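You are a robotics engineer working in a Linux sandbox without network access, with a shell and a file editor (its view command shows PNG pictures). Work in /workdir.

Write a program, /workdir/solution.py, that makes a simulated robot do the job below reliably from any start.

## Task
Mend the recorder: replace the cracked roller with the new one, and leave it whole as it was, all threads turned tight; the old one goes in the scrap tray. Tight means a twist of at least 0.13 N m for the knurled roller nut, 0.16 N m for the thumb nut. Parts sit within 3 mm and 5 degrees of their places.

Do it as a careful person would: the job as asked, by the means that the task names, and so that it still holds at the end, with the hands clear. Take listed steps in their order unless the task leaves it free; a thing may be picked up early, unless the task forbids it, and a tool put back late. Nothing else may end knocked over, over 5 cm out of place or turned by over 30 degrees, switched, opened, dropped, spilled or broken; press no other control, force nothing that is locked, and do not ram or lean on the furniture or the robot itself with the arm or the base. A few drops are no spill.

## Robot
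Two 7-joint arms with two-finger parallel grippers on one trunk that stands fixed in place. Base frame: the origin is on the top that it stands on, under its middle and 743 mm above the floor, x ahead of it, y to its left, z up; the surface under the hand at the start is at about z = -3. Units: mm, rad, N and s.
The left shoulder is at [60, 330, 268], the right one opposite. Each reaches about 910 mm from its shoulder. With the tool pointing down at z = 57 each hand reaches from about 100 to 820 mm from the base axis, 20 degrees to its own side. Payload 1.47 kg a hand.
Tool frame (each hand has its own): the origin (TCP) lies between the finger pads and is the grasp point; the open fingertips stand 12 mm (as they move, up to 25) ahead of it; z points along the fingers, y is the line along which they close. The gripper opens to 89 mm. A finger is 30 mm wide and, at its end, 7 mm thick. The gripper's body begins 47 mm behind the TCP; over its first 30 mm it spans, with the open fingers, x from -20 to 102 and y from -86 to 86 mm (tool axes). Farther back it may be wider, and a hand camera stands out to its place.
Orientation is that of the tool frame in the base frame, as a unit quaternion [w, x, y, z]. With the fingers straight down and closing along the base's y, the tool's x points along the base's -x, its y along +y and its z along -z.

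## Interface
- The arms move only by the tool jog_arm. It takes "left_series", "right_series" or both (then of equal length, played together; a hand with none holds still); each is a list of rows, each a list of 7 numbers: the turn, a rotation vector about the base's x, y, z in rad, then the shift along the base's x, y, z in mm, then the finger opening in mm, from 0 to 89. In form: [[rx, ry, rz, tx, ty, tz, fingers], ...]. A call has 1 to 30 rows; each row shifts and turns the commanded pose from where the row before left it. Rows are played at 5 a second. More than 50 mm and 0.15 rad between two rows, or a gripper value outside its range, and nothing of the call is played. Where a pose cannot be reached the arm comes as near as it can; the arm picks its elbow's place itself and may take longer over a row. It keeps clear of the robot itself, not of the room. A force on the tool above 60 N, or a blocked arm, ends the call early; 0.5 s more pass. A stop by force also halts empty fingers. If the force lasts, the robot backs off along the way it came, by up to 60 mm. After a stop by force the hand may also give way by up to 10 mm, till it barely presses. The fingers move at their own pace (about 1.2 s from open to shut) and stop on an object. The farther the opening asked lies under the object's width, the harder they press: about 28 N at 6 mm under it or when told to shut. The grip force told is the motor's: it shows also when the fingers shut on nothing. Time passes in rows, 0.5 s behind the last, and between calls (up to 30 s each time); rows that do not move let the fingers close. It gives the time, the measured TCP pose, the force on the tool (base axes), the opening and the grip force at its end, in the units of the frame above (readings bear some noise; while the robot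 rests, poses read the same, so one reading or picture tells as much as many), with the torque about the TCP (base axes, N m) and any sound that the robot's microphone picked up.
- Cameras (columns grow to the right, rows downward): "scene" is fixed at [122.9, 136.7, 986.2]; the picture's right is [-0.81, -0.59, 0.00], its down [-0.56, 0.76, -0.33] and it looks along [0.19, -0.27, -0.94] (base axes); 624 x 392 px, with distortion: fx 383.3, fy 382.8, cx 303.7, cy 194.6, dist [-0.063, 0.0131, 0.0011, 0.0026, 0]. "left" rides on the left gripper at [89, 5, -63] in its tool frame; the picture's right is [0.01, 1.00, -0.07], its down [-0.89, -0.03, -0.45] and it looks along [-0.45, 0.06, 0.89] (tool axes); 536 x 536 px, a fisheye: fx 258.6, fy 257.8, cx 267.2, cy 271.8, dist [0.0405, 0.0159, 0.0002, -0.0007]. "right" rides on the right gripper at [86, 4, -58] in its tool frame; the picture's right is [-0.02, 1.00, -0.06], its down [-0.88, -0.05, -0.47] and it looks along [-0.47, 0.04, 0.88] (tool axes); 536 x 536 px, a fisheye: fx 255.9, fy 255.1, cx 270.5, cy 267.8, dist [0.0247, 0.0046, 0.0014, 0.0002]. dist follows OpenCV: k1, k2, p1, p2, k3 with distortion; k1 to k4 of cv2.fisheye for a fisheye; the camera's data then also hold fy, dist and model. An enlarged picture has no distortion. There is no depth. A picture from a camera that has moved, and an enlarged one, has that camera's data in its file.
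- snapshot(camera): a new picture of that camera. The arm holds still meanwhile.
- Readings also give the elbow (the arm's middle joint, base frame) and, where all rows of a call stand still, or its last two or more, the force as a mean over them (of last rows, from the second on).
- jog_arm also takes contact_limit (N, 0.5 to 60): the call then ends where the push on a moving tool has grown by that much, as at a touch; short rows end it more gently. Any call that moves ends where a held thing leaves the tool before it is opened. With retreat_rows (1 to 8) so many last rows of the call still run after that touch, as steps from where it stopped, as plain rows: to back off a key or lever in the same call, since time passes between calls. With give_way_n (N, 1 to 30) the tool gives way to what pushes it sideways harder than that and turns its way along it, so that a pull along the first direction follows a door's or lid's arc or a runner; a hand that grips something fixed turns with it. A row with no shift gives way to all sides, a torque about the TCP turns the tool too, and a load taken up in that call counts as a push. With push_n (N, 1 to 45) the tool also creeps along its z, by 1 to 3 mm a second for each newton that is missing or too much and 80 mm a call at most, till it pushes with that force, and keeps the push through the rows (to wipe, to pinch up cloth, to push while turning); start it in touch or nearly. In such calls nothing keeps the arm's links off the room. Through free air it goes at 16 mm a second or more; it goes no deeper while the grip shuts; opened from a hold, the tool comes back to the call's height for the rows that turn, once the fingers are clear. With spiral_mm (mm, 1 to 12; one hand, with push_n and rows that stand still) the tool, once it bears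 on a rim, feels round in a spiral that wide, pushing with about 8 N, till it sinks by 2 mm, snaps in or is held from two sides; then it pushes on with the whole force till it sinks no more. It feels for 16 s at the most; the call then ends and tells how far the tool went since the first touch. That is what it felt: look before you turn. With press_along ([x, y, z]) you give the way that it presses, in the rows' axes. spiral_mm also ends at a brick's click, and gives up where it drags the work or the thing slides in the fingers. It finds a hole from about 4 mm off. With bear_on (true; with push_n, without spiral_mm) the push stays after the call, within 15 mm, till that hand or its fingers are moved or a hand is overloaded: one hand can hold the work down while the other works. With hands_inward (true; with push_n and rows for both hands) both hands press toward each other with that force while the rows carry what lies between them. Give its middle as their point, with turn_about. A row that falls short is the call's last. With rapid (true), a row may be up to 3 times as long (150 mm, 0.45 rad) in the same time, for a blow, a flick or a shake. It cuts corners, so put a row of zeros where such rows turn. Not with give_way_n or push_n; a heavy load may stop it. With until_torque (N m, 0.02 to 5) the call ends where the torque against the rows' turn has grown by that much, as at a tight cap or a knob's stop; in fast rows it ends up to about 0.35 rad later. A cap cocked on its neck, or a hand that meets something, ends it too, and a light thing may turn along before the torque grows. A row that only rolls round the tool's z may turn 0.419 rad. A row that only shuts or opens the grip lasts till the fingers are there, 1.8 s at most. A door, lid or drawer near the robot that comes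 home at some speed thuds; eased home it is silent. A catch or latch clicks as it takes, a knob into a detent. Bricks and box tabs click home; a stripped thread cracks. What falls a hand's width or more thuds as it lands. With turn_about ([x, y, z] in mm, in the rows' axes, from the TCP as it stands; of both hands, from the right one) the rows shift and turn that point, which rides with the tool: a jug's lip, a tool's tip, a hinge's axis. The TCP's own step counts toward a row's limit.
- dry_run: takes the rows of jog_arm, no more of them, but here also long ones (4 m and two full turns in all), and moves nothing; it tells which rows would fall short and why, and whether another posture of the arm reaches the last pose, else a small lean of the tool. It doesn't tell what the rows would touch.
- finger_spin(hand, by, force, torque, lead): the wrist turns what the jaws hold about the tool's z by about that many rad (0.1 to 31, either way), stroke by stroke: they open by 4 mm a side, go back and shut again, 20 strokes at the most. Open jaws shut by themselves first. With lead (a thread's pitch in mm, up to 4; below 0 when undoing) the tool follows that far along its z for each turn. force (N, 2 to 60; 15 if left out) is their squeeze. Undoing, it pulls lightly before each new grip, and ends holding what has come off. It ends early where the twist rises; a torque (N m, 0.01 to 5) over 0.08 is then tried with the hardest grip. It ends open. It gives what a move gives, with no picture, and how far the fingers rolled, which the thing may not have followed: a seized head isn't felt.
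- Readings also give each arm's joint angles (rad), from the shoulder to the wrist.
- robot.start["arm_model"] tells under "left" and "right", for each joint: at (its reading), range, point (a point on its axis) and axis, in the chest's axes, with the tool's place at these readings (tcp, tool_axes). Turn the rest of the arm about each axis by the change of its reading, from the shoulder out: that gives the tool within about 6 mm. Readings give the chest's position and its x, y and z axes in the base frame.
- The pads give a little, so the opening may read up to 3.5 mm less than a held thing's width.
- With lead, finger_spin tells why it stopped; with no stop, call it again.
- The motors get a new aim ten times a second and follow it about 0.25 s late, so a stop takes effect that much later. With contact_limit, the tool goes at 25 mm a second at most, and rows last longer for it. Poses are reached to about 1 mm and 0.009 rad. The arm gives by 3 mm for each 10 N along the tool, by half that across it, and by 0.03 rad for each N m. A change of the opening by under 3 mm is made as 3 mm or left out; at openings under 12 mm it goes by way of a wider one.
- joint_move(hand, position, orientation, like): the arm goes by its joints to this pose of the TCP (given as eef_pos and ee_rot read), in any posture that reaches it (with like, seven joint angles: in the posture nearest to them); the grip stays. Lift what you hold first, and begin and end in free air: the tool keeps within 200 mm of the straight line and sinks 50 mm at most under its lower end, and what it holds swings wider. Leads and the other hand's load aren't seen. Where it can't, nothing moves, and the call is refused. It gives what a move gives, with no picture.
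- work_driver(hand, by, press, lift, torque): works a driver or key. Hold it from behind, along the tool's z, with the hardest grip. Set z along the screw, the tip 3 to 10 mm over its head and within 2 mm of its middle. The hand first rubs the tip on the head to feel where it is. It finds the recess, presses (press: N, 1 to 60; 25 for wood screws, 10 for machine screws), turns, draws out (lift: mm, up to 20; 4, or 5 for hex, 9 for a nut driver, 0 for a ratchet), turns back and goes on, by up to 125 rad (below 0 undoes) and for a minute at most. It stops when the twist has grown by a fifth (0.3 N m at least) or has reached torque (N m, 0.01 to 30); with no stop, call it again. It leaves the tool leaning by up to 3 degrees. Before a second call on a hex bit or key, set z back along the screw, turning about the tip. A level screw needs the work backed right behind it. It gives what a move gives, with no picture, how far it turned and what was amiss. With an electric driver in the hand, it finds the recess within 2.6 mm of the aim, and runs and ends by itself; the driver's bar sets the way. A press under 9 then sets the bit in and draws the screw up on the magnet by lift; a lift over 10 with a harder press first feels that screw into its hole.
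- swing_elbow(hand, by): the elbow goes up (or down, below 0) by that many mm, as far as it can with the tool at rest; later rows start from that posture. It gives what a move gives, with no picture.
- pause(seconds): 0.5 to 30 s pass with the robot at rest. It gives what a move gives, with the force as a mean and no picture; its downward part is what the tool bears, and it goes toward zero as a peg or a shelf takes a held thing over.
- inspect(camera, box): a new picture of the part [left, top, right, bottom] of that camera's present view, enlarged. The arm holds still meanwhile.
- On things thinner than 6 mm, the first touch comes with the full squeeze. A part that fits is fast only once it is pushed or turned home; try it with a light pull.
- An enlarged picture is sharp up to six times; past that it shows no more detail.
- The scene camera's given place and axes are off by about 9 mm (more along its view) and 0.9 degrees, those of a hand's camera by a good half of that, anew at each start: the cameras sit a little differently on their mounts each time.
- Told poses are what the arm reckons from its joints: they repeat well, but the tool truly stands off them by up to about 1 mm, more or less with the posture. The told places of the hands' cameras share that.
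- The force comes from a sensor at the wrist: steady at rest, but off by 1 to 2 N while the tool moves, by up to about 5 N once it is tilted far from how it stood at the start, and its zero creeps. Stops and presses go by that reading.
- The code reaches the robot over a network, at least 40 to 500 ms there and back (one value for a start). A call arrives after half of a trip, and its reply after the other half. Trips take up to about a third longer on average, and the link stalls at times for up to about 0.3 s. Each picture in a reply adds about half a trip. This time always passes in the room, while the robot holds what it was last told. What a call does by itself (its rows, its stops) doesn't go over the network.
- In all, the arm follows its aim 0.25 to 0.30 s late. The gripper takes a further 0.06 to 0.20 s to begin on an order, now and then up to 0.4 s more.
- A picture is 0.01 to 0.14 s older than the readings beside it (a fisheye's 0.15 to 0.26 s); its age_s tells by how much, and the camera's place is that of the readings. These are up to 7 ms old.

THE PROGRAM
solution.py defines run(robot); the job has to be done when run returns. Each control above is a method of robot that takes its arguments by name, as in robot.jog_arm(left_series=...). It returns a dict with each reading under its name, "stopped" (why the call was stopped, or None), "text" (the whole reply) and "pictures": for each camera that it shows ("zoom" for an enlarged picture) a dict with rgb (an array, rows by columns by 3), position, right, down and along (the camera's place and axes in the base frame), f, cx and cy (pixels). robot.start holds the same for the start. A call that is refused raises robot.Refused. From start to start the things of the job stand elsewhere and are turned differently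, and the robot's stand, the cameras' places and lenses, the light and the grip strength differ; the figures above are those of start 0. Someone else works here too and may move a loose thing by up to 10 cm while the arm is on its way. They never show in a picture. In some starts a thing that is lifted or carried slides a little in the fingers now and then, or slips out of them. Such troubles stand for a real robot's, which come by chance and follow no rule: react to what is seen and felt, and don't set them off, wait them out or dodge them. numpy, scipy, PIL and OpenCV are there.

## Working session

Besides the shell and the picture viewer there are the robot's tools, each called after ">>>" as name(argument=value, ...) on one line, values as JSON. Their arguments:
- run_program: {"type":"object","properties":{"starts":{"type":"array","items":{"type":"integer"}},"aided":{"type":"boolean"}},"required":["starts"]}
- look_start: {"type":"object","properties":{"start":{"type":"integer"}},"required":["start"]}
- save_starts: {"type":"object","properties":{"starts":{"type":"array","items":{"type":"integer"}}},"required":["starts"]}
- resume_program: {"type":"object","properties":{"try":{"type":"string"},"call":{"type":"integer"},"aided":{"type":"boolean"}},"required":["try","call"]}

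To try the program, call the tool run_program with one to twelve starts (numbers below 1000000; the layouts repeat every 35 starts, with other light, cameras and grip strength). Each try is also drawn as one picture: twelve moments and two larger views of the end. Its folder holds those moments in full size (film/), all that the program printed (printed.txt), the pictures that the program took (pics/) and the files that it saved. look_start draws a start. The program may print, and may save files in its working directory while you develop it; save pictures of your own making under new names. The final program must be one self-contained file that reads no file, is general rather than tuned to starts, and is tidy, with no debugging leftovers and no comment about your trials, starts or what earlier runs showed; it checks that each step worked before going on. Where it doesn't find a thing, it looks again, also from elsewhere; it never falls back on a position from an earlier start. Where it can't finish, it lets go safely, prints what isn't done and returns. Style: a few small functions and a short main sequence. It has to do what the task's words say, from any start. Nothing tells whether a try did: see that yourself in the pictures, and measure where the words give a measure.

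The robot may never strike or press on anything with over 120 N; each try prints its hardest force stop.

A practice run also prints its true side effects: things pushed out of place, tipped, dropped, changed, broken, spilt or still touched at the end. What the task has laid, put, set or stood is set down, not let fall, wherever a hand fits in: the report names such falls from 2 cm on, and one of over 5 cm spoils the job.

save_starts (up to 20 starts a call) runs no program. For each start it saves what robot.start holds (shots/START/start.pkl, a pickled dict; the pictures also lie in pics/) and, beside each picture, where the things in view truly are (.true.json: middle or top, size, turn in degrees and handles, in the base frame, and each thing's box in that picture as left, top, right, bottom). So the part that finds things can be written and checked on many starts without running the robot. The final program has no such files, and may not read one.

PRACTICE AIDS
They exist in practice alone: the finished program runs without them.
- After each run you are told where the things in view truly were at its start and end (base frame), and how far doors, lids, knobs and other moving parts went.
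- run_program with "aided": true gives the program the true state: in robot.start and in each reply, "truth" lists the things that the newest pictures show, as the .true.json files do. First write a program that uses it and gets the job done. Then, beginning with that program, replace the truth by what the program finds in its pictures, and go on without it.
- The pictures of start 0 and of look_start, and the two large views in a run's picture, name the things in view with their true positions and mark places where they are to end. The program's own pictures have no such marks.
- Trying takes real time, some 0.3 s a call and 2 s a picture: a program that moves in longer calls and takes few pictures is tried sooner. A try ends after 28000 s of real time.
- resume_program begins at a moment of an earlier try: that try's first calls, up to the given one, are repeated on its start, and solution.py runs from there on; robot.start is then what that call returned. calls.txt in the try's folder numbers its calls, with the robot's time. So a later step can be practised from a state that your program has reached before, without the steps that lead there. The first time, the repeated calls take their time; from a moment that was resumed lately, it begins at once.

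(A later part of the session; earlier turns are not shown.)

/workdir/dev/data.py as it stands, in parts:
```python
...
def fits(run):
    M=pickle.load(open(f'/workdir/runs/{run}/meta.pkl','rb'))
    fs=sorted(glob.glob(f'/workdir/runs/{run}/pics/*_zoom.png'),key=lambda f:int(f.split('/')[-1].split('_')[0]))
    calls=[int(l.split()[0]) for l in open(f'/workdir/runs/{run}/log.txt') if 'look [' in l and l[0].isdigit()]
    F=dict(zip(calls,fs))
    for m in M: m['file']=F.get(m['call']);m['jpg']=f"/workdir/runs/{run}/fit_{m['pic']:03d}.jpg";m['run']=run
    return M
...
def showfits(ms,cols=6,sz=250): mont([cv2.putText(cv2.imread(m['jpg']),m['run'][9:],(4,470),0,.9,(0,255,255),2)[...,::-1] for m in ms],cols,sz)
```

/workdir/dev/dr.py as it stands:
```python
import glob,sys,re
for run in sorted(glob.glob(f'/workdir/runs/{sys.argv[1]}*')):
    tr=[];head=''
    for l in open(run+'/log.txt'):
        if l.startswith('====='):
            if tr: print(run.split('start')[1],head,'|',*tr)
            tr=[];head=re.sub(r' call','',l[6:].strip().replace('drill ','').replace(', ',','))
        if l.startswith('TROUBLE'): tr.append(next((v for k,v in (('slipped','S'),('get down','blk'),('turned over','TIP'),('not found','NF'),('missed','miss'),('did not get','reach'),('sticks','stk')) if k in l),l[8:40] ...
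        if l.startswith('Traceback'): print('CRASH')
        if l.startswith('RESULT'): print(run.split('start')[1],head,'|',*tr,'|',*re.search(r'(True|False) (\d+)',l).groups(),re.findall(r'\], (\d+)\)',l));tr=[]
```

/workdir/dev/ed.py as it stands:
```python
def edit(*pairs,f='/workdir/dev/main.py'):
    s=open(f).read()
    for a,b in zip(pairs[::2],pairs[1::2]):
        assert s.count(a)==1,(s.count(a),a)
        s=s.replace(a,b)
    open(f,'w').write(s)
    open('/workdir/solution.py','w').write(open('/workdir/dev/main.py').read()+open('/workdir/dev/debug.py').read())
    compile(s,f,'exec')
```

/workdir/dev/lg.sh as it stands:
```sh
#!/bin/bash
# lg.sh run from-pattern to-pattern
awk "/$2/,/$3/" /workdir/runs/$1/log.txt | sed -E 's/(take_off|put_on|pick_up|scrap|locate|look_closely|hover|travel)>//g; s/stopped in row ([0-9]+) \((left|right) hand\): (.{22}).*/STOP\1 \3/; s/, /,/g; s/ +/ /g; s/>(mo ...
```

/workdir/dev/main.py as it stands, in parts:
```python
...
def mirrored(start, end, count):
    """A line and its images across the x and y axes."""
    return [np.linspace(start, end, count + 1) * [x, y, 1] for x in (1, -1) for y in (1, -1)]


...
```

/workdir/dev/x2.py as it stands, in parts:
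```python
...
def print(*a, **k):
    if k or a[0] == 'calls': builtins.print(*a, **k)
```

```bash
cd /workdir/dev && python3 dr.py 022; grep -h LANDED ../runs/022_*/log.txt; ./lg.sh 022_start19 '===== drill' 'RESULT' | sed 's/seize>//' | grep -v 'look \[' | head -60
```

```text
19 right thumb nut | TIP TIP | True 170 ['0', '0']
20 right thumb nut | TIP TIP | True 110 ['0', '0']
25 right thumb nut | TIP TIP | True 112 ['0', '0']
LANDED [([0, 72, 123], 0), ([167, 334, 12], 90)]
LANDED [([0, 72, 123], 0), ([167, 334, 12], 90)]
LANDED [([0, 72, 123], 0), ([164, 337, 7], 0)]
LANDED [([0, 73, 122], 0), ([170, 332, 11], 90)]
LANDED [([0, 73, 122], 0), ([170, 332, 11], 90)]
LANDED [([0, 73, 122], 0), ([165, 335, 6], 0)]
LANDED [([-1, 72, 123], 0), ([162, 333, 12], 90)]
LANDED [([-1, 72, 123], 0), ([162, 333, 12], 90)]
LANDED [([-1, 72, 123], 0), ([168, 334, 7], 0)]
===== drill right thumb nut
81 163.4 l move>steer [524.3,210.8,68.2] tl [ 1 -2] j7 1.061 op 33.1 F [0.1,-0.1,0.0] Mz 0.02
 fit 16 [522.99 204.32 21.34] d [-0.05 -0.23 -0.16] ang [74.5 0. 0. ] score 0.78
83 165.1 l straddle>move>steer [524.4,210.7,68.2] tl [2 1] j7 1.061 op 33.1 F [0.0,-0.2,0.1] Mz 0.01
84 166.4 l straddle>settle>move>steer [524.7,211.8,61.7] tl [2 1] j7 1.051 op 33.1 F [0.1,-0.2,0.2] Mz 0.01
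85 167.5 l straddle>settle>move>steer [524.7,211.8,58.2] tl [2 1] j7 1.045 op 33.1 F [-0.2,-0.2,0.2] Mz 0.01
86 168.6 l straddle>settle>move>steer [524.1,210.9,58.0] tl [2 1] j7 1.047 op 33.1 F [-0.1,-0.2,0.2] Mz 0.01
87 169.7 l straddle>settle>move>steer [524.1,211.0,58.0] tl [2 1] j7 1.047 op 33.1 F [-0.1,-0.1,0.3] Mz 0.01
88 171.8 l straddle>touch>feel [524.0,211.5,36.4] tl [2 1] j7 1.016 op 33.1 F [-0.2,-0.2,0.0] Mz 0.02
89 173.6 l straddle>touch>feel [524.1,211.6,32.8] tl [3 0] j7 1.009 op 33.1 F [-0.1,-0.3,0.5] Mz 0.01 STOP5 the force on the tool 
90 174.7 l straddle>move>steer [523.9,211.4,35.9] tl [3 0] j7 1.014 op 33.1 F [0.0,-0.2,0.1] Mz 0.01
91 176.4 l grasp [524.0,211.5,35.8] tl [2 1] j7 1.012 op 24.0 F [0.1,-0.1,0.3] Mz 0.0
92 177.7 l feel [524.0,211.8,41.2] tl [2 1] j7 1.019 op 24.0 F [-0.2,-0.1,-0.3] Mz 0.0
93 179.4 l tip_over>tip_over>move>steer [523.8,212.9,186.3] tl [3 0] j7 1.176 op 24.0 F [0.3,-0.4,0.1] Mz 0.0
94 184.9 l tip_over>tip_over>move>steer [547.2,325.1,185.2] tl [4 1] j7 -1.888 op 23.6 F [0.1,0.0,-0.2] Mz 0.01
95 189.9 l tip_over>tip_over>move>steer [547.1,325.4,82.7] tl [4 1] j7 -2.063 op 23.6 F [0.0,0.0,-0.2] Mz 0.02
96 193.5 l tip_over>tip_over>move>steer [550.7,343.4,80.8] tl [-181 -932] j7 -2.742 op 23.6 F [0.1,-0.4,-1.5] Mz 0.0
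97 199.6 l tip_over>tip_over>feel [551.0,343.6,34.3] tl [-183 -932] j7 -2.784 op 23.6 F [-0.1,-0.2,-0.9] Mz -0.03 STOP25 the force on the tool 
98 200.9 l tip_over>tip_over>release [551.0,343.7,34.3] tl [-183 -932] j7 -2.784 op 33.1 F [0.3,-0.2,-1.3] Mz -0.04
99 204.0 l tip_over>tip_over>feel [551.0,343.6,84.3] tl [-180 -933] j7 -2.745 op 33.1 F [0.1,-0.2,-1.3] Mz -0.01
LANDED [([0,72,123],0),([167,334,12],90)]
TROUBLE the right thumb nut had to be turned over
LANDED [([0,72,123],0),([167,334,12],90)]
102 209.3 l candidates>overlook>move>steer [549.1,330.4,263.3] tl [3 0] j7 -2.405 op 33.1 F [-0.2,0.2,-0.3] Mz 0.01
103 210.7 l candidates>overlook>move>steer [548.2,403.4,263.4] tl [4 1] j7 -2.351 op 33.1 F [-0.3,0.4,0.4] Mz 0.01
 TRUE thumb nut [550.0,330.0,20.0] yaw 170.0 tilt 90 [7.0,33.0]
 TRUE cracked roller [303.0,-13.0,92.0] yaw -101.0 tilt 0 [83.0,101.0]
105 212.3 l identify>overlook>move>steer [550.8,384.3,263.6] tl [3 3] j7 -2.314 op 33.1 F [0.1,0.1,-0.2] Mz 0.0
 fit 17 [553.76 329.51 7.22] d [ 2.75 14.76 -10.05] ang [-112.8 0. 0. ] score 0.31
 fit 18 [550.39 312.54 25.61] d [-0.61 -2.21 8.33] ang [-112.8 0. 0. ] score 0.25
 fit 19 [549.86 325.61 39.64] d [-1.14 10.86 12.17] ang [169.8 0. 0. ] score 0.50
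109 217.2 l identify>move>steer [548.6,318.3,185.6] tl [0 3] j7 -2.416 op 33.1 F [0.1,0.1,-0.3] Mz 0.01
110 222.1 l identify>move>steer [548.3,318.7,86.8] tl [0 3] j7 -2.473 op 33.1 F [-0.2,-0.1,-0.4] Mz 0.01
 TRUE thumb nut [473.0,349.0,20.0] yaw 21.0 tilt 90 [4.0,36.0]
 fit 20 [556.65 321.21 50.89] d [ 6.78 -4.4 11.24] ang [169.3 0. 0. ] score 0.32
112 224.9 l identify>overlook>move>steer [548.7,319.5,255.6] tl [0 3] j7 -2.374 op 33.1 F [-0.1,0.0,-0.3] Mz 0.01
113 226.2 l identify>overlook>move>steer [552.1,392.6,254.6] tl [-3 0] j7 -2.332 op 33.1 F [0.0,-0.6,-0.4] Mz 0.0
 fit 21 [564.93 323.63 18.27] d [13.28 -6.49 -9.21] ang [167.9 0. 0. ] score 0.28
117 231.2 l identify>overlook>move>steer [639.6,526.4,255.1] tl [-3 -3] j7 -2.361 op 33.1 F [0.1,-0.3,-0.5] Mz 0.0
 fit 22 [630.8 452.11 6.89] d [ -8.55 -11.8 -10.38] ang [-105.3 0. 0. ] score 0.17
 fit 23 [626.06 477.79 34.22] d [-13.28 13.88 6.74] ang [-56. 0. 0.] score 0.43
121 238.8 l identify>move>steer [631.4,481.7,186.6] tl [-1 4] j7 -0.276 op 33.1 F [0.1,-0.1,-0.3] Mz 0.0
122 243.8 l identify>move>steer [632.0,481.6,80.9] tl [-1 4] j7 -0.319 op 33.1 F [0.0,-0.3,0.0] Mz 0.01
124 246.4 l identify>overlook>move>steer [631.7,481.7,256.4] tl [1 4] j7 -0.232 op 33.1 F [0.3,-0.3,-0.1] Mz 0.0
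125 250.5 l identify>overlook>move>steer [679.7,451.7,256.2] tl [-3 0] j7 -2.182 op 33.1 F [-0.2,-0.2,-0.2] Mz 0.0
 fit 24 [675.91 395.23 31.71] d [-3.13 6.85 4.23] ang [126.5 0. 0. ] score 0.14
129 256.2 l identify>overlook>move>steer [441.1,475.1,254.8] tl [0 0] j7 -2.611 op 33.1 F [-0.1,-0.1,0.0] Mz 0.01
 fit 25 [436.55 420.96 26.33] d [-4.99 8.25 9.06] ang [-106.4 0. 0. ] score 0.15
 fit 26 [435.27 420.96 14.93] d [-6.26 8.26 -2.35] ang [-106.4 0. 0. ] score 0.16
 fit 27 [430.58 417.42 24.42] d [-10.95 4.72 -3.06] ang [75.9 0. 0. ] score 0.32
133 261.3 l identify>overlook>move>steer [570.1,517.9,255.1] tl [-6 0] j7 -2.468 op 33.1 F [0.0,-0.1,-0.4] Mz 0.0
 fit 28 [563.43 461.58 27.72] d [-6.14 5.99 10.44] ang [-104.1 0. 0. ] score 0.17
 fit 29 [583.48 459.86 22.01] d [13.91 4.27 -5.46] ang [80.1 0. 0. ] score 0.32
137 266.4 l candidates>overlook>move>steer [511.1,396.4,256.0] tl [1 1] j7 -2.374 op 33.1 F [0.1,-0.4,0.0] Mz 0.01
139 268.2 l identify>overlook>move>steer [473.4,411.1,255.1] tl [3 0] j7 -2.445 op 33.1 F [0.2,0.4,-0.1] Mz 0.01
 fit 30 [473.88 334.4 24.69] d [ 0.18 -13.39 7.41] ang [-107.4 0. 0. ] score 0.25
 fit 31 [473.23 348.24 34.71] d [-0.48 0.44 17.43] ang [-107.4 0. 0. ] score 0.26
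 fit 32 [473.59 348.86 36.85] d [-0.11 1.06 9.37] ang [-158.5 0. 0. ] score 0.62
143 273.2 l identify>move>steer [476.3,342.1,185.4] tl [-3 2] j7 -2.009 op 33.1 F [-0.1,-0.2,-0.3] Mz 0.01
144 278.2 l identify>move>steer [476.1,342.6,84.0] tl [-2 1] j7 -2.066 op 33.1 F [0.1,0.1,-0.3] Mz 0.01
```

```bash
cd /workdir/dev && python3 - <<'E'
from data import *
ms=[m for r in ('022_start19','022_start20','022_start25') for m in fits(r) if ('identify' in m['where']) and m['score']>.4]
showfits(ms,6,250)
for m in ms: print(m['run'][9:],m['pic'],m['freedom'][0],round(m['score'],2),m['pose'][:3].round(1),[t['centre'] for t in m['truth'] if 'nut' in t['name'] and np.hypot(*(np.array(t['centre'])-m['pose'][:3])[:2])<20])
E
grep -h "tip_over>feel" ../runs/022_*/log.txt | cut -d' ' -f4- | sed 's/take_off>pick_up>//' | cut -c1-130
```

```text
19 19 True 0.5 [549.9 325.6  39.6] [[550.0, 330.0, 20.0]]
19 23 True 0.43 [626.1 477.8  34.2] []
19 32 True 0.62 [473.6 348.9  36.8] [[473.0, 349.0, 20.0]]
19 33 True 0.64 [474.  347.2  35.2] [[473.0, 349.0, 20.0]]
19 34 False 0.92 [548.4 334.4  22. ] [[548.0, 334.0, 15.0]]
19 35 False 0.5 [548.1 334.3  24.7] [[548.0, 334.0, 15.0]]
19 37 False 0.85 [547.5 334.4  21.4] [[548.0, 334.0, 15.0]]
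20 19 True 0.63 [375.4 477.9  32.9] [[375.0, 478.0, 17.0]]
20 20 True 0.58 [375.  479.5  30.4] [[375.0, 478.0, 17.0]]
20 21 False 0.92 [370.3 478.5  19.1] [[370.0, 479.0, 12.0]]
20 22 False 0.48 [370.2 478.3  21.4] [[370.0, 479.0, 12.0]]
20 24 False 0.84 [369.9 478.7  18.3] [[370.0, 479.0, 12.0]]
25 19 True 0.41 [469.9 433.9  30.9] [[470.0, 438.0, 14.0]]
25 22 True 0.64 [469.8 438.3  29.1] [[470.0, 438.0, 14.0]]
25 23 True 0.6 [469.1 438.6  25.8] [[470.0, 438.0, 14.0]]
25 24 False 0.89 [476.  440.1  16.1] [[476.0, 439.0, 9.0]]
25 25 False 0.49 [476.  439.7  17.5] [[476.0, 439.0, 9.0]]
25 27 False 0.83 [475.5 439.7  14.7] [[476.0, 439.0, 9.0]]
pick_up>tip_over>tip_over>feel [551.0, 343.6, 34.3] tl [-183 -932] j7 -2.784 op 23.6 F [-0.1, -0.2, -0.9] Mz -0.03 stopped in row 
pick_up>tip_over>tip_over>feel [551.0, 343.6, 84.3] tl [-180 -933] j7 -2.745 op 33.1 F [0.1, -0.2, -1.3] Mz -0.01
tip_over>tip_over>feel [547.9, 330.7, 52.6] tl [-135 -706] j7 -2.766 op 24.0 F [0.0, -0.3, -1.3] Mz 0.0
tip_over>tip_over>feel [547.7, 331.3, 41.1] tl [-136 -705] j7 -2.777 op 24.0 F [0.0, 0.1, -0.7] Mz 0.0 stopped in row 8 (left hand
tip_over>tip_over>feel [547.6, 331.7, 90.1] tl [-135 -704] j7 -2.726 op 33.1 F [-0.1, -0.1, -1.0] Mz 0.01
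pick_up>tip_over>tip_over>feel [367.8, 491.5, 31.4] tl [ 212 -926] j7 -2.337 op 21.7 F [0.0, 0.6, 0.6] Mz -0.1 stopped in row 23 (
pick_up>tip_over>tip_over>feel [367.4, 491.2, 81.3] tl [ 212 -925] j7 -2.3 op 30.8 F [0.2, 0.4, -0.2] Mz -0.1
tip_over>tip_over>feel [370.2, 480.9, 47.8] tl [ 157 -698] j7 -2.883 op 21.7 F [0.5, 0.3, -0.6] Mz -0.1
tip_over>tip_over>feel [370.0, 480.6, 41.7] tl [ 157 -698] j7 -2.897 op 21.7 F [0.3, 0.5, 0.0] Mz -0.08 stopped in row 5 (left han
tip_over>tip_over>feel [370.1, 480.9, 90.7] tl [ 157 -698] j7 -2.768 op 30.8 F [0.3, 0.3, -0.4] Mz -0.08
pick_up>tip_over>tip_over>feel [472.6, 451.7, 28.2] tl [  30 -947] j7 -2.728 op 23.7 F [-0.7, -0.1, 0.2] Mz 0.04 stopped in row 25
pick_up>tip_over>tip_over>feel [472.3, 451.8, 77.8] tl [  26 -947] j7 -2.674 op 32.3 F [-0.5, -0.2, -0.5] Mz 0.05
tip_over>tip_over>feel [473.5, 440.2, 44.7] tl [  21 -718] j7 -2.557 op 23.7 F [-0.7, 0.2, -0.7] Mz 0.08
tip_over>tip_over>feel [473.8, 440.4, 32.2] tl [  21 -718] j7 -2.571 op 23.7 F [-0.9, 0.1, 0.0] Mz 0.07 stopped in row 9 (left han
tip_over>tip_over>feel [473.7, 440.0, 81.4] tl [  21 -718] j7 -2.513 op 32.3 F [-0.7, 0.2, -0.6] Mz 0.07
```

View /workdir/dev/m.png

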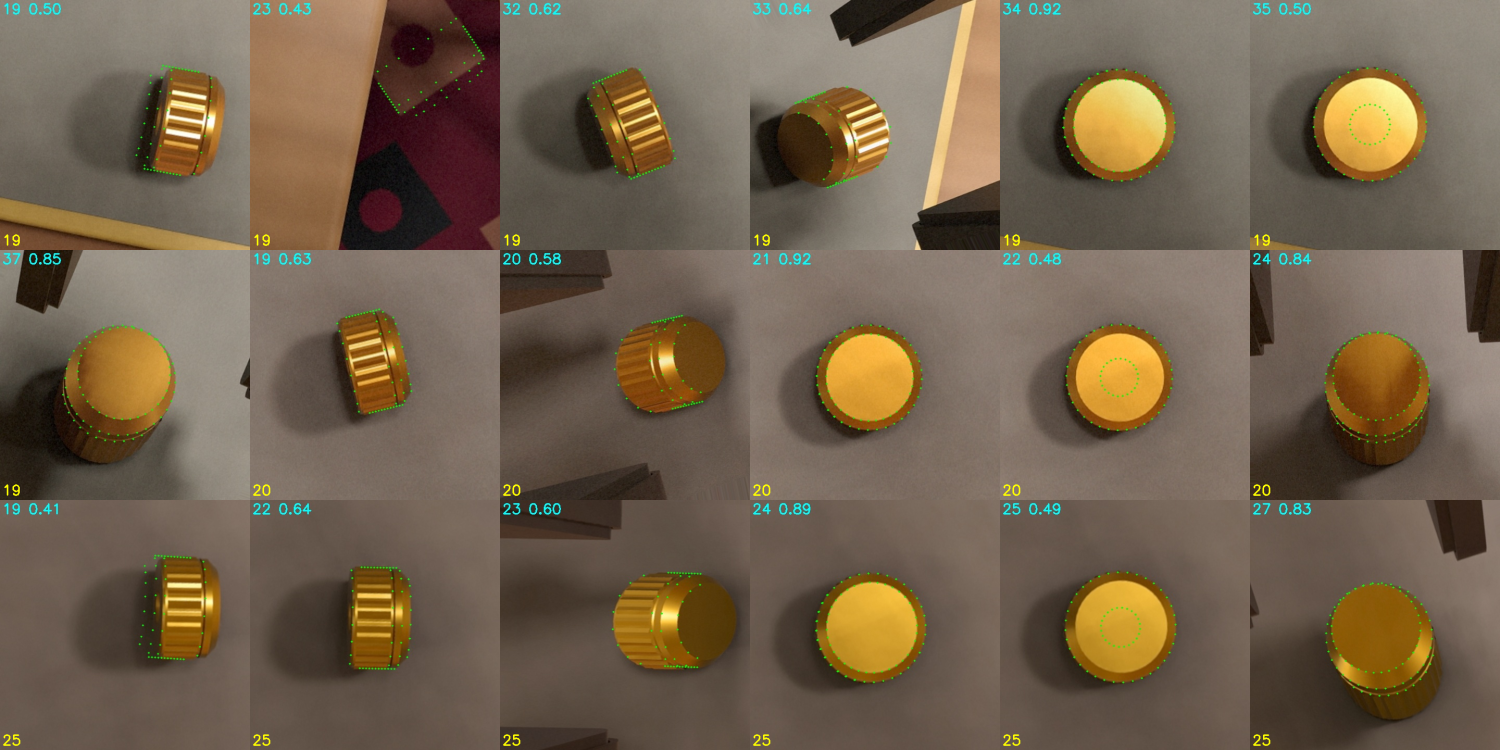

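```bash
cd /workdir/dev && python3 - <<'E'
from ed import edit
edit("near, 14, yaws, (-8, 0, 8)","near, 20, yaws, (-8, 0, 8)",
'(165, 336, np.pi / 2)','(165, 336, 1.75)',
'mirrored([radius, 0, -radius], [radius, length / 3, -radius], 2 + len(rings))','mirrored([radius + 0.15, 0, -radius], [radius + 0.15, length / 3, -radius], 2 + len(rings))')
E
cat main.py debug.py x2.py > ../solution.py
```

```text
(no output)
```

>>> run_program(starts=[0,3,5,6,9,11,15,19,23,26,31,33], aided=true)

```text
start 0: the program ran to its end; ended at 2074 s after 1238 calls; force stops 0; side effects: none; picture: runs/023_start0/film.png
truly, at the start (base frame, mm): new roller middle [386.0, -210.0, 17.0], turned -66.0 degrees; head cover middle [311.0, 34.0, 110.0], turned -92.0 degrees; thumb nut middle [314.0, 107.0, 131.0], turned -92.0 degrees; thumb nut middle [308.0, -38.0, 131.0], turned -92.0 degrees; scrap tray top [435.0, -278.0, 12.0], turned 72.0 degrees; scrap tray middle [435.0, -278.0, 19.0], turned 72.0 degrees; recorder middle [364.0, 32.0, 70.0], turned -92.0 degrees; leaflet middle [622.0, -229.0, 130.0], turned -92.0 degrees; recorder work board middle [368.0, 32.0, 3.0], turned -92.0 degrees
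truly, at the end (base frame, mm): new roller middle [283.0, -196.0, 17.0], turned 54.0 degrees; nylon washer middle [490.0, 364.0, 11.0], turned -111.0 degrees; head cover middle [389.0, 242.0, 62.0], turned -112.0 degrees; knurled roller nut middle [488.0, 321.0, 14.0], turned -73.0 degrees; thumb nut middle [487.0, 280.0, 15.0], turned -72.0 degrees; thumb nut middle [485.0, 238.0, 15.0], turned -81.0 degrees; cracked roller middle [434.0, -277.0, 21.0], turned -38.0 degrees; scrap tray top [435.0, -278.0, 12.0], turned 72.0 degrees; scrap tray middle [435.0, -278.0, 19.0], turned 72.0 degrees; leaflet middle [622.0, -229.0, 130.0], turned -92.0 degrees
truly, parts that move: snare drum second tension screw turns from 0 (shut) to 360 (open) degrees: -0 at the start, -0 to -0 on the way, -0 at the end; snare drum third tension screw turns from 0 (shut) to 360 (open) degrees: -0 at the start, -0 to -0 on the way, -0 at the end; snare drum fourth tension screw turns from 0 (shut) to 360 (open) degrees: -0 at the start, -0 to -0 on the way, -0 at the end; microphone stand boom clamp turns from 0 (shut) to 180 (open) degrees: 157.8 at the start, 157.8 to 157.8 on the way, 157.8 at the end; microphone stand boom turns from 0 (shut) to 50 (open) degrees: -0 at the start, -0 to -0 on the way, -0 at the end; snare drum first tension screw turns from 0 (shut) to 360 (open) degrees: -0 at the start, -0 to -0 on the way, -0 at the end; music stand desk turns from 0 (shut) to 55 (open) degrees: 0 at the start, 0 to 0 on the way, 0 at the end
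calls 1238 t 2073.7 real 3488

start 3: the program ran to its end; ended at 2007 s after 1455 calls; force stops 0; side effects: none; picture: runs/023_start3/film.png
truly, at the start (base frame, mm): new roller middle [436.0, -57.0, 15.0], turned -4.0 degrees; head cover middle [295.0, 141.0, 111.0], turned -79.0 degrees; thumb nut middle [281.0, 213.0, 131.0], turned -79.0 degrees; thumb nut middle [309.0, 68.0, 131.0], turned -79.0 degrees; scrap tray top [508.0, -127.0, 10.0], turned 111.0 degrees; recorder middle [347.0, 150.0, 70.0], turned -79.0 degrees; recorder work board middle [352.0, 151.0, 1.0], turned -79.0 degrees; scrap tray middle [508.0, -127.0, 17.0], turned 111.0 degrees; leaflet middle [658.0, -45.0, 128.0], turned -79.0 degrees
truly, at the end (base frame, mm): new roller middle [318.0, -94.0, 15.0], turned -44.0 degrees; nylon washer middle [330.0, 286.0, 84.0], turned 94.0 degrees; head cover middle [313.0, 208.0, 102.0], turned -52.0 degrees; knurled roller nut middle [405.0, 467.0, 12.0], turned -106.0 degrees; thumb nut middle [412.0, 425.0, 13.0], turned 79.0 degrees; thumb nut middle [419.0, 384.0, 13.0], turned -67.0 degrees; cracked roller middle [509.0, -126.0, 19.0], turned 11.0 degrees; scrap tray top [508.0, -127.0, 10.0], turned 111.0 degrees; recorder middle [347.0, 150.0, 70.0], turned -79.0 degrees; recorder work board middle [352.0, 151.0, 1.0], turned -79.0 degrees
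truly, parts that move: snare drum third tension screw turns from 0 (shut) to 360 (open) degrees: 0 at the start, 0 to 0 on the way, 0 at the end; snare drum second tension screw turns from 0 (shut) to 360 (open) degrees: 0 at the start, 0 to 0 on the way, 0 at the end; snare drum fourth tension screw turns from 0 (shut) to 360 (open) degrees: 0 at the start, 0 to 0 on the way, 0 at the end; snare drum first tension screw turns from 0 (shut) to 360 (open) degrees: 0 at the start, 0 to 0 on the way, 0 at the end; microphone stand boom clamp turns from 0 (shut) to 180 (open) degrees: 11.4 at the start, 11.4 to 11.4 on the way, 11.4 at the end; microphone stand boom turns from 0 (shut) to 50 (open) degrees: -0 at the start, -0 to -0 on the way, -0 at the end; music stand desk turns from 0 (shut) to 55 (open) degrees: 0 at the start, 0 to 0 on the way, 0 at the end
calls 1455 t 2006.5 real 3488

start 5: the program ran to its end; ended at 1272 s after 688 calls; force stops 0; side effects: reeler nut was dropped, not set down; picture: runs/023_start5/film.png
truly, at the start (base frame, mm): new roller middle [414.0, -147.0, 18.0], turned 76.0 degrees; head cover middle [294.0, 86.0, 111.0], turned -82.0 degrees; thumb nut middle [284.0, 157.0, 131.0], turned -82.0 degrees; thumb nut middle [304.0, 14.0, 131.0], turned -82.0 degrees; scrap tray top [483.0, -170.0, 14.0], turned -80.0 degrees; recorder middle [346.0, 93.0, 71.0], turned -82.0 degrees; scrap tray middle [483.0, -170.0, 21.0], turned -80.0 degrees; recorder work board middle [351.0, 94.0, 4.0], turned -82.0 degrees; leaflet middle [647.0, -118.0, 131.0], turned -82.0 degrees
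truly, at the end (base frame, mm): new roller middle [306.0, -144.0, 18.0], turned -117.0 degrees; nylon washer middle [411.0, 440.0, 12.0], turned -94.0 degrees; head cover middle [334.0, 370.0, 23.0], turned -82.0 degrees; knurled roller nut middle [385.0, 301.0, 15.0], turned -66.0 degrees; thumb nut middle [422.0, 358.0, 16.0], turned 94.0 degrees; thumb nut middle [428.0, 318.0, 16.0], turned -160.0 degrees; cracked roller middle [485.0, -170.0, 22.0], turned -12.0 degrees; scrap tray top [483.0, -170.0, 14.0], turned -80.0 degrees; scrap tray middle [483.0, -170.0, 21.0], turned -80.0 degrees; recorder middle [346.0, 93.0, 71.0], turned -82.0 degrees
truly, parts that move: snare drum third tension screw turns from 0 (shut) to 360 (open) degrees: -0 at the start, -0 to -0 on the way, -0 at the end; snare drum second tension screw turns from 0 (shut) to 360 (open) degrees: -0 at the start, -0 to -0 on the way, -0 at the end; snare drum fourth tension screw turns from 0 (shut) to 360 (open) degrees: -0 at the start, -0 to -0 on the way, -0 at the end
calls 688 t 1272.1 real 2150

start 6: the program ran to its end; ended at 1789 s after 1178 calls; force stops 0; side effects: reeler worn was dropped, not set down; picture: runs/023_start6/film.png
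truly, at the start (base frame, mm): new roller middle [354.0, -210.0, 12.0], turned 87.0 degrees; head cover middle [313.0, 49.0, 101.0], turned -102.0 degrees; thumb nut middle [328.0, 116.0, 120.0], turned -102.0 degrees; thumb nut middle [299.0, -18.0, 120.0], turned -102.0 degrees; scrap tray top [411.0, -261.0, 8.0], turned 78.0 degrees; recorder middle [362.0, 38.0, 62.0], turned -102.0 degrees; scrap tray middle [411.0, -261.0, 14.0], turned 78.0 degrees; leaflet middle [573.0, -263.0, 125.0], turned -102.0 degrees; recorder work board middle [366.0, 37.0, -2.0], turned -102.0 degrees
truly, at the end (base frame, mm): new roller middle [249.0, -159.0, 12.0], turned 17.0 degrees; nylon washer middle [532.0, 324.0, 6.0], turned -112.0 degrees; head cover middle [440.0, 289.0, 17.0], turned -102.0 degrees; knurled roller nut middle [524.0, 288.0, 9.0], turned -147.0 degrees; thumb nut middle [517.0, 250.0, 10.0], turned 101.0 degrees; thumb nut middle [508.0, 212.0, 10.0], turned -79.0 degrees; cracked roller middle [82.0, -78.0, 8.0], turned -68.0 degrees; scrap tray top [413.0, -266.0, 8.0], turned 78.0 degrees; scrap tray middle [413.0, -266.0, 14.0], turned 78.0 degrees; leaflet middle [582.0, -263.0, 125.0], turned -104.0 degrees; music stand desk middle [668.0, -672.0, 254.0], turned to 0.0 degrees (shut 0.0, open 55.0); snare drum second tension screw middle [456.0, 594.0, -44.0], turned to -0.0 degrees (shut 0.0, open 360.0)
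truly, parts that move: music stand desk turns from 0 (shut) to 55 (open) degrees: 0 at the start, 0 to 0 on the way, 0 at the end; snare drum second tension screw turns from 0 (shut) to 360 (open) degrees: -0 at the start, -0 to -0 on the way, -0 at the end; snare drum third tension screw turns from 0 (shut) to 360 (open) degrees: -0 at the start, -0 to -0 on the way, -0 at the end; snare drum fourth tension screw turns from 0 (shut) to 360 (open) degrees: -0 at the start, -0 to -0 on the way, -0 at the end; snare drum first tension screw turns from 0 (shut) to 360 (open) degrees: -0 at the start, -0 to -0 on the way, -0 at the end; microphone stand boom turns from 0 (shut) to 50 (open) degrees: -0 at the start, -0 to -0 on the way, -0 at the end
calls 1178 t 1788.9 real 3062

start 9: the program ran to its end; ended at 1599 s after 866 calls; force stops 0; side effects: none; picture: runs/023_start9/film.png
truly, at the start (base frame, mm): new roller middle [425.0, -128.0, 17.0], turned -170.0 degrees; head cover middle [297.0, 105.0, 110.0], turned -82.0 degrees; thumb nut middle [287.0, 176.0, 129.0], turned -82.0 degrees; thumb nut middle [307.0, 35.0, 129.0], turned -82.0 degrees; scrap tray top [413.0, -211.0, 13.0], turned -171.0 degrees; recorder middle [348.0, 113.0, 70.0], turned -82.0 degrees; scrap tray middle [413.0, -211.0, 21.0], turned -171.0 degrees; recorder work board middle [353.0, 113.0, 3.0], turned -82.0 degrees; leaflet middle [649.0, -98.0, 130.0], turned -82.0 degrees
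truly, at the end (base frame, mm): 
truly, parts that move: snare drum third tension screw turns from 0 (shut) to 360 (open) degrees: -0 at the start, -0 to -0 on the way, -0 at the end; snare drum second tension screw turns from 0 (shut) to 360 (open) degrees: -0 at the start, -0 to -0 on the way, -0 at the end; snare drum fourth tension screw turns from 0 (shut) to 360 (open) degrees: -0 at the start, -0 to -0 on the way, -0 at the end; snare drum first tension screw turns from 0 (shut) to 360 (open) degrees: -0 at the start, -0 to -0 on the way, -0 at the end
calls 866 t 1599.2 real 2796

start 11: the program ran to its end; ended at 1413 s after 880 calls; force stops 0; side effects: none; picture: runs/023_start11/film.png
truly, at the start (base frame, mm): new roller middle [324.0, -165.0, 18.0], turned 77.0 degrees; head cover middle [226.0, 75.0, 114.0], turned -90.0 degrees; thumb nut middle [226.0, 149.0, 135.0], turned -90.0 degrees; thumb nut middle [226.0, 0.0, 135.0], turned -90.0 degrees; scrap tray top [290.0, -259.0, 13.0], turned 121.0 degrees; recorder middle [280.0, 74.0, 73.0], turned -90.0 degrees; leaflet middle [549.0, -176.0, 130.0], turned -90.0 degrees; scrap tray middle [290.0, -259.0, 19.0], turned 121.0 degrees; recorder work board middle [285.0, 74.0, 3.0], turned -90.0 degrees
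truly, at the end (base frame, mm): new roller middle [204.0, -164.0, 18.0], turned 50.0 degrees; nylon washer middle [397.0, 420.0, 12.0], turned 5.0 degrees; head cover middle [277.0, 272.0, 71.0], turned -89.0 degrees; knurled roller nut middle [397.0, 377.0, 15.0], turned -76.0 degrees; thumb nut middle [397.0, 336.0, 16.0], turned 104.0 degrees; thumb nut middle [397.0, 292.0, 16.0], turned -177.0 degrees; cracked roller middle [292.0, -259.0, 22.0], turned -157.0 degrees; scrap tray top [290.0, -259.0, 13.0], turned 121.0 degrees; scrap tray middle [290.0, -259.0, 19.0], turned 121.0 degrees; leaflet middle [549.0, -176.0, 130.0], turned -90.0 degrees; music stand desk middle [728.0, -556.0, 259.0], turned to 0.0 degrees (shut 0.0, open 55.0)
truly, parts that move: music stand desk turns from 0 (shut) to 55 (open) degrees: 0 at the start, 0 to 0 on the way, 0 at the end; snare drum third tension screw turns from 0 (shut) to 360 (open) degrees: -0 at the start, -0 to -0 on the way, -0 at the end; snare drum second tension screw turns from 0 (shut) to 360 (open) degrees: -0 at the start, -0 to -0 on the way, -0 at the end; snare drum fourth tension screw turns from 0 (shut) to 360 (open) degrees: -0 at the start, -0 to -0 on the way, -0 at the end
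calls 880 t 1413.1 real 2515

start 15: the program ran to its end; ended at 1185 s after 784 calls; force stops 0; side effects: none; picture: runs/023_start15/film.png
truly, at the start (base frame, mm): new roller middle [375.0, -236.0, 17.0], turned -81.0 degrees; head cover middle [321.0, 42.0, 108.0], turned -98.0 degrees; thumb nut middle [331.0, 112.0, 128.0], turned -98.0 degrees; thumb nut middle [312.0, -27.0, 128.0], turned -98.0 degrees; scrap tray top [438.0, -256.0, 13.0], turned 80.0 degrees; scrap tray middle [438.0, -256.0, 19.0], turned 80.0 degrees; leaflet middle [606.0, -248.0, 130.0], turned -98.0 degrees; recorder middle [372.0, 35.0, 69.0], turned -98.0 degrees; recorder work board middle [376.0, 35.0, 3.0], turned -98.0 degrees
truly, at the end (base frame, mm): new roller middle [271.0, -176.0, 17.0], turned 66.0 degrees; nylon washer middle [522.0, 343.0, 12.0], turned -98.0 degrees; head cover middle [432.0, 298.0, 22.0], turned -97.0 degrees; knurled roller nut middle [518.0, 303.0, 15.0], turned -15.0 degrees; thumb nut middle [513.0, 267.0, 16.0], turned -92.0 degrees; thumb nut middle [506.0, 224.0, 16.0], turned 97.0 degrees; cracked roller middle [440.0, -258.0, 21.0], turned -66.0 degrees; scrap tray top [438.0, -256.0, 13.0], turned 80.0 degrees; scrap tray middle [438.0, -256.0, 19.0], turned 80.0 degrees; leaflet middle [606.0, -248.0, 130.0], turned -98.0 degrees
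truly, parts that move: snare drum second tension screw turns from 0 (shut) to 360 (open) degrees: -0 at the start, -0 to -0 on the way, -0 at the end; snare drum third tension screw turns from 0 (shut) to 360 (open) degrees: -0 at the start, -0 to -0 on the way, -0 at the end; snare drum fourth tension screw turns from 0 (shut) to 360 (open) degrees: -0 at the start, -0 to -0 on the way, -0 at the end; music stand desk turns from 0 (shut) to 55 (open) degrees: 0 at the start, 0 to 0 on the way, 0 at the end
calls 784 t 1184.8 real 2051

start 19: the program ran to its end; ended at 2958 s after 2000 calls; force stops 0; side effects: none; picture: runs/023_start19/film.png
truly, at the start (base frame, mm): new roller middle [351.0, -228.0, 17.0], turned -135.0 degrees; head cover middle [310.0, 18.0, 115.0], turned -101.0 degrees; thumb nut middle [324.0, 93.0, 137.0], turned -101.0 degrees; thumb nut middle [295.0, -57.0, 137.0], turned -101.0 degrees; scrap tray top [406.0, -296.0, 12.0], turned 77.0 degrees; recorder middle [364.0, 7.0, 73.0], turned -101.0 degrees; recorder work board middle [368.0, 7.0, 2.0], turned -101.0 degrees; scrap tray middle [406.0, -296.0, 18.0], turned 77.0 degrees; leaflet middle [580.0, -289.0, 129.0], turned -101.0 degrees
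truly, at the end (base frame, mm): new roller middle [243.0, -215.0, 17.0], turned 165.0 degrees; nylon washer middle [295.0, 161.0, 92.0], turned -32.0 degrees; head cover middle [445.0, 289.0, 22.0], turned -101.0 degrees; knurled roller nut middle [430.0, 4.0, 88.0], turned -128.0 degrees; thumb nut middle [532.0, 248.0, 15.0], turned 103.0 degrees; thumb nut middle [522.0, 203.0, 15.0], turned 12.0 degrees; cracked roller middle [407.0, -298.0, 21.0], turned -21.0 degrees; scrap tray top [406.0, -296.0, 12.0], turned 77.0 degrees; scrap tray middle [406.0, -296.0, 18.0], turned 77.0 degrees; leaflet middle [580.0, -289.0, 129.0], turned -101.0 degrees; snare drum second tension screw middle [447.0, 565.0, -40.0], turned to -0.0 degrees (shut 0.0, open 360.0); music stand desk middle [684.0, -697.0, 258.0], turned to 0.0 degrees (shut 0.0, open 55.0)
truly, parts that move: music stand desk turns from 0 (shut) to 55 (open) degrees: 0 at the start, 0 to 0 on the way, 0 at the end; snare drum second tension screw turns from 0 (shut) to 360 (open) degrees: -0 at the start, -0 to -0 on the way, -0 at the end; snare drum third tension screw turns from 0 (shut) to 360 (open) degrees: -0 at the start, -0 to -0 on the way, -0 at the end; snare drum fourth tension screw turns from 0 (shut) to 360 (open) degrees: -0 at the start, -0 to -0 on the way, -0 at the end; snare drum first tension screw turns from 0 (shut) to 360 (open) degrees: -0 at the start, -0 to -0 on the way, -0 at the end; microphone stand boom turns from 0 (shut) to 50 (open) degrees: -0 at the start, -0 to -0 on the way, -0 at the end
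calls 2000 t 2957.4 real 4835

start 23: the program crashed; ended at 218 s after 108 calls; force stops 0; side effects: none; picture: runs/023_start23/film.png
truly, at the start (base frame, mm): new roller middle [443.0, -135.0, 12.0], turned 20.0 degrees; head cover middle [307.0, 121.0, 111.0], turned -80.0 degrees; thumb nut middle [294.0, 197.0, 132.0], turned -80.0 degrees; thumb nut middle [320.0, 45.0, 132.0], turned -80.0 degrees; scrap tray top [516.0, -104.0, 7.0], turned 93.0 degrees; recorder middle [362.0, 131.0, 68.0], turned -80.0 degrees; recorder work board middle [366.0, 131.0, -3.0], turned -80.0 degrees; scrap tray middle [516.0, -104.0, 14.0], turned 93.0 degrees; leaflet middle [670.0, -69.0, 123.0], turned -80.0 degrees
truly, at the end (base frame, mm): new roller middle [443.0, -135.0, 12.0], turned 20.0 degrees; head cover middle [307.0, 121.0, 111.0], turned -80.0 degrees; thumb nut middle [294.0, 197.0, 132.0], turned -80.0 degrees; thumb nut middle [447.0, 369.0, 10.0], turned -5.0 degrees; scrap tray top [516.0, -104.0, 7.0], turned 93.0 degrees; recorder middle [362.0, 131.0, 68.0], turned -80.0 degrees; recorder work board middle [366.0, 131.0, -3.0], turned -80.0 degrees; snare drum third tension screw middle [436.0, 715.0, -46.0], turned to -0.0 degrees (shut 0.0, open 360.0); snare drum second tension screw middle [240.0, 681.0, -46.0], turned to -0.0 degrees (shut 0.0, open 360.0)
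truly, parts that move: snare drum third tension screw turns from 0 (shut) to 360 (open) degrees: -0 at the start, -0 to -0 on the way, -0 at the end; snare drum second tension screw turns from 0 (shut) to 360 (open) degrees: -0 at the start, -0 to -0 on the way, -0 at the end
calls 108 t 217.1 real 441
Traceback (most recent call last):
  File "solution.py", line 938, in run
    try: _run(_Robot(robot))
         ~~~~^^^^^^^^^^^^^^^
  File "solution.py", line 852, in run
    mend(robot, *hands)
    ~~~~^^^^^^^^^^^^^^^
  File "solution.py", line 826, in mend
    persist(robot, take_off, part)
    ~~~~~~~^^^^^^^^^^^^^^^^^^^^^^^
  File "solution.py", line 968, in persist
    at = _landed(robot, part); _log('===== drill', part.name, 'call', _S['n'], 'u %.2f lean %.1f' % (u, lean), at)
                                                                                                        ^^^^
UnboundLocalError: cannot access local variable 'lean' where it is not associated with a value

start 26: the program ran to its end; ended at 3011 s after 1735 calls; force stops 0; side effects: reeler roller was dropped, not set down; picture: runs/023_start26/film.png
truly, at the start (base frame, mm): new roller middle [336.0, -260.0, 20.0], turned 144.0 degrees; head cover middle [306.0, -23.0, 115.0], turned -104.0 degrees; thumb nut middle [324.0, 49.0, 136.0], turned -104.0 degrees; thumb nut middle [288.0, -95.0, 136.0], turned -104.0 degrees; scrap tray top [381.0, -348.0, 15.0], turned 75.0 degrees; recorder middle [358.0, -36.0, 74.0], turned -104.0 degrees; leaflet middle [559.0, -344.0, 132.0], turned -104.0 degrees; recorder work board middle [363.0, -37.0, 5.0], turned -104.0 degrees; scrap tray middle [381.0, -348.0, 22.0], turned 75.0 degrees
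truly, at the end (base frame, mm): new roller middle [349.0, -437.0, 20.0], turned 2.0 degrees; nylon washer middle [552.0, 269.0, 14.0], turned -104.0 degrees; head cover middle [394.0, 154.0, 75.0], turned -124.0 degrees; knurled roller nut middle [542.0, 227.0, 17.0], turned -93.0 degrees; thumb nut middle [533.0, 188.0, 18.0], turned -109.0 degrees; thumb nut middle [522.0, 146.0, 18.0], turned 78.0 degrees; cracked roller middle [380.0, -347.0, 24.0], turned -24.0 degrees; scrap tray top [381.0, -348.0, 15.0], turned 75.0 degrees; leaflet middle [559.0, -344.0, 132.0], turned -104.0 degrees; scrap tray middle [381.0, -348.0, 22.0], turned 75.0 degrees; snare drum second tension screw middle [471.0, 516.0, -37.0], turned to -0.0 degrees (shut 0.0, open 360.0)
truly, parts that move: snare drum second tension screw turns from 0 (shut) to 360 (open) degrees: -0 at the start, -0 to -0 on the way, -0 at the end; snare drum third tension screw turns from 0 (shut) to 360 (open) degrees: -0 at the start, -0 to -0 on the way, -0 at the end; snare drum first tension screw turns from 0 (shut) to 360 (open) degrees: -0 at the start, -0 to -0 on the way, -0 at the end; snare drum fourth tension screw turns from 0 (shut) to 360 (open) degrees: -0 at the start, -0 to -0 on the way, -0 at the end; music stand desk turns from 0 (shut) to 55 (open) degrees: 0 at the start, 0 to 0 on the way, 0 at the end
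calls 1735 t 3010.8 real 5156

start 31: the program crashed; ended at 485 s after 279 calls; force stops 0; side effects: none; picture: runs/023_start31/film.png
truly, at the start (base frame, mm): new roller middle [340.0, -149.0, 10.0], turned 12.0 degrees; head cover middle [273.0, 102.0, 98.0], turned -94.0 degrees; thumb nut middle [279.0, 169.0, 117.0], turned -94.0 degrees; thumb nut middle [268.0, 34.0, 117.0], turned -94.0 degrees; scrap tray top [397.0, -200.0, 6.0], turned 75.0 degrees; leaflet middle [571.0, -172.0, 123.0], turned -94.0 degrees; scrap tray middle [397.0, -200.0, 13.0], turned 75.0 degrees; recorder middle [322.0, 98.0, 60.0], turned -94.0 degrees; recorder work board middle [327.0, 98.0, -3.0], turned -94.0 degrees
truly, at the end (base frame, mm): 
truly, parts that move: music stand desk turns from 0 (shut) to 55 (open) degrees: 0 at the start, 0 to 0 on the way, 0 at the end; snare drum third tension screw turns from 0 (shut) to 360 (open) degrees: -0 at the start, -0 to -0 on the way, -0 at the end; snare drum second tension screw turns from 0 (shut) to 360 (open) degrees: -0 at the start, -0 to -0 on the way, -0 at the end
calls 279 t 484.9 real 1014
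Traceback (most recent call last):
  File "solution.py", line 938, in run
    try: _run(_Robot(robot))
         ~~~~^^^^^^^^^^^^^^^
  File "solution.py", line 852, in run
    mend(robot, *hands)
    ~~~~^^^^^^^^^^^^^^^
  File "solution.py", line 826, in mend
    persist(robot, take_off, part)
    ~~~~~~~^^^^^^^^^^^^^^^^^^^^^^^
  File "solution.py", line 968, in persist
    at = _landed(robot, part); _log('===== drill', part.name, 'call', _S['n'], 'u %.2f lean %.1f' % (u, lean), at)
                                                                                                        ^^^^
UnboundLocalError: cannot access local variable 'lean' where it is not associated with a value

start 33: the program ran to its end; ended at 1964 s after 1692 calls; force stops 0; side effects: none; picture: runs/023_start33/film.png
truly, at the start (base frame, mm): new roller middle [341.0, -179.0, 14.0], turned 167.0 degrees; head cover middle [304.0, 76.0, 102.0], turned -101.0 degrees; thumb nut middle [317.0, 143.0, 122.0], turned -101.0 degrees; thumb nut middle [291.0, 8.0, 122.0], turned -101.0 degrees; scrap tray top [402.0, -230.0, 10.0], turned -101.0 degrees; recorder middle [352.0, 66.0, 64.0], turned -101.0 degrees; scrap tray middle [402.0, -230.0, 17.0], turned -101.0 degrees; leaflet middle [570.0, -230.0, 126.0], turned -101.0 degrees; recorder work board middle [357.0, 66.0, 0.0], turned -101.0 degrees
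truly, at the end (base frame, mm): new roller middle [245.0, -134.0, 14.0], turned 88.0 degrees; head cover middle [425.0, 318.0, 19.0], turned -101.0 degrees; knurled roller nut middle [509.0, 321.0, 11.0], turned -167.0 degrees; thumb nut middle [502.0, 284.0, 12.0], turned 148.0 degrees; thumb nut middle [495.0, 244.0, 12.0], turned -132.0 degrees; cracked roller middle [402.0, -230.0, 18.0], turned -11.0 degrees; scrap tray top [402.0, -230.0, 10.0], turned -101.0 degrees; scrap tray middle [402.0, -230.0, 17.0], turned -101.0 degrees; leaflet middle [570.0, -230.0, 126.0], turned -101.0 degrees; music stand desk middle [675.0, -637.0, 256.0], turned to 0.0 degrees (shut 0.0, open 55.0)
truly, parts that move: music stand desk turns from 0 (shut) to 55 (open) degrees: 0 at the start, 0 to 0 on the way, 0 at the end; snare drum second tension screw turns from 0 (shut) to 360 (open) degrees: -0 at the start, -0 to -0 on the way, -0 at the end; snare drum third tension screw turns from 0 (shut) to 360 (open) degrees: -0 at the start, -0 to -0 on the way, -0 at the end; microphone stand boom turns from 0 (shut) to 50 (open) degrees: -0 at the start, -0 to -0 on the way, -0 at the end; snare drum first tension screw turns from 0 (shut) to 360 (open) degrees: -0 at the start, -0 to -0 on the way, -0 at the end; snare drum fourth tension screw turns from 0 (shut) to 360 (open) degrees: -0 at the start, -0 to -0 on the way, -0 at the end
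calls 1692 t 1963.8 real 3461
```

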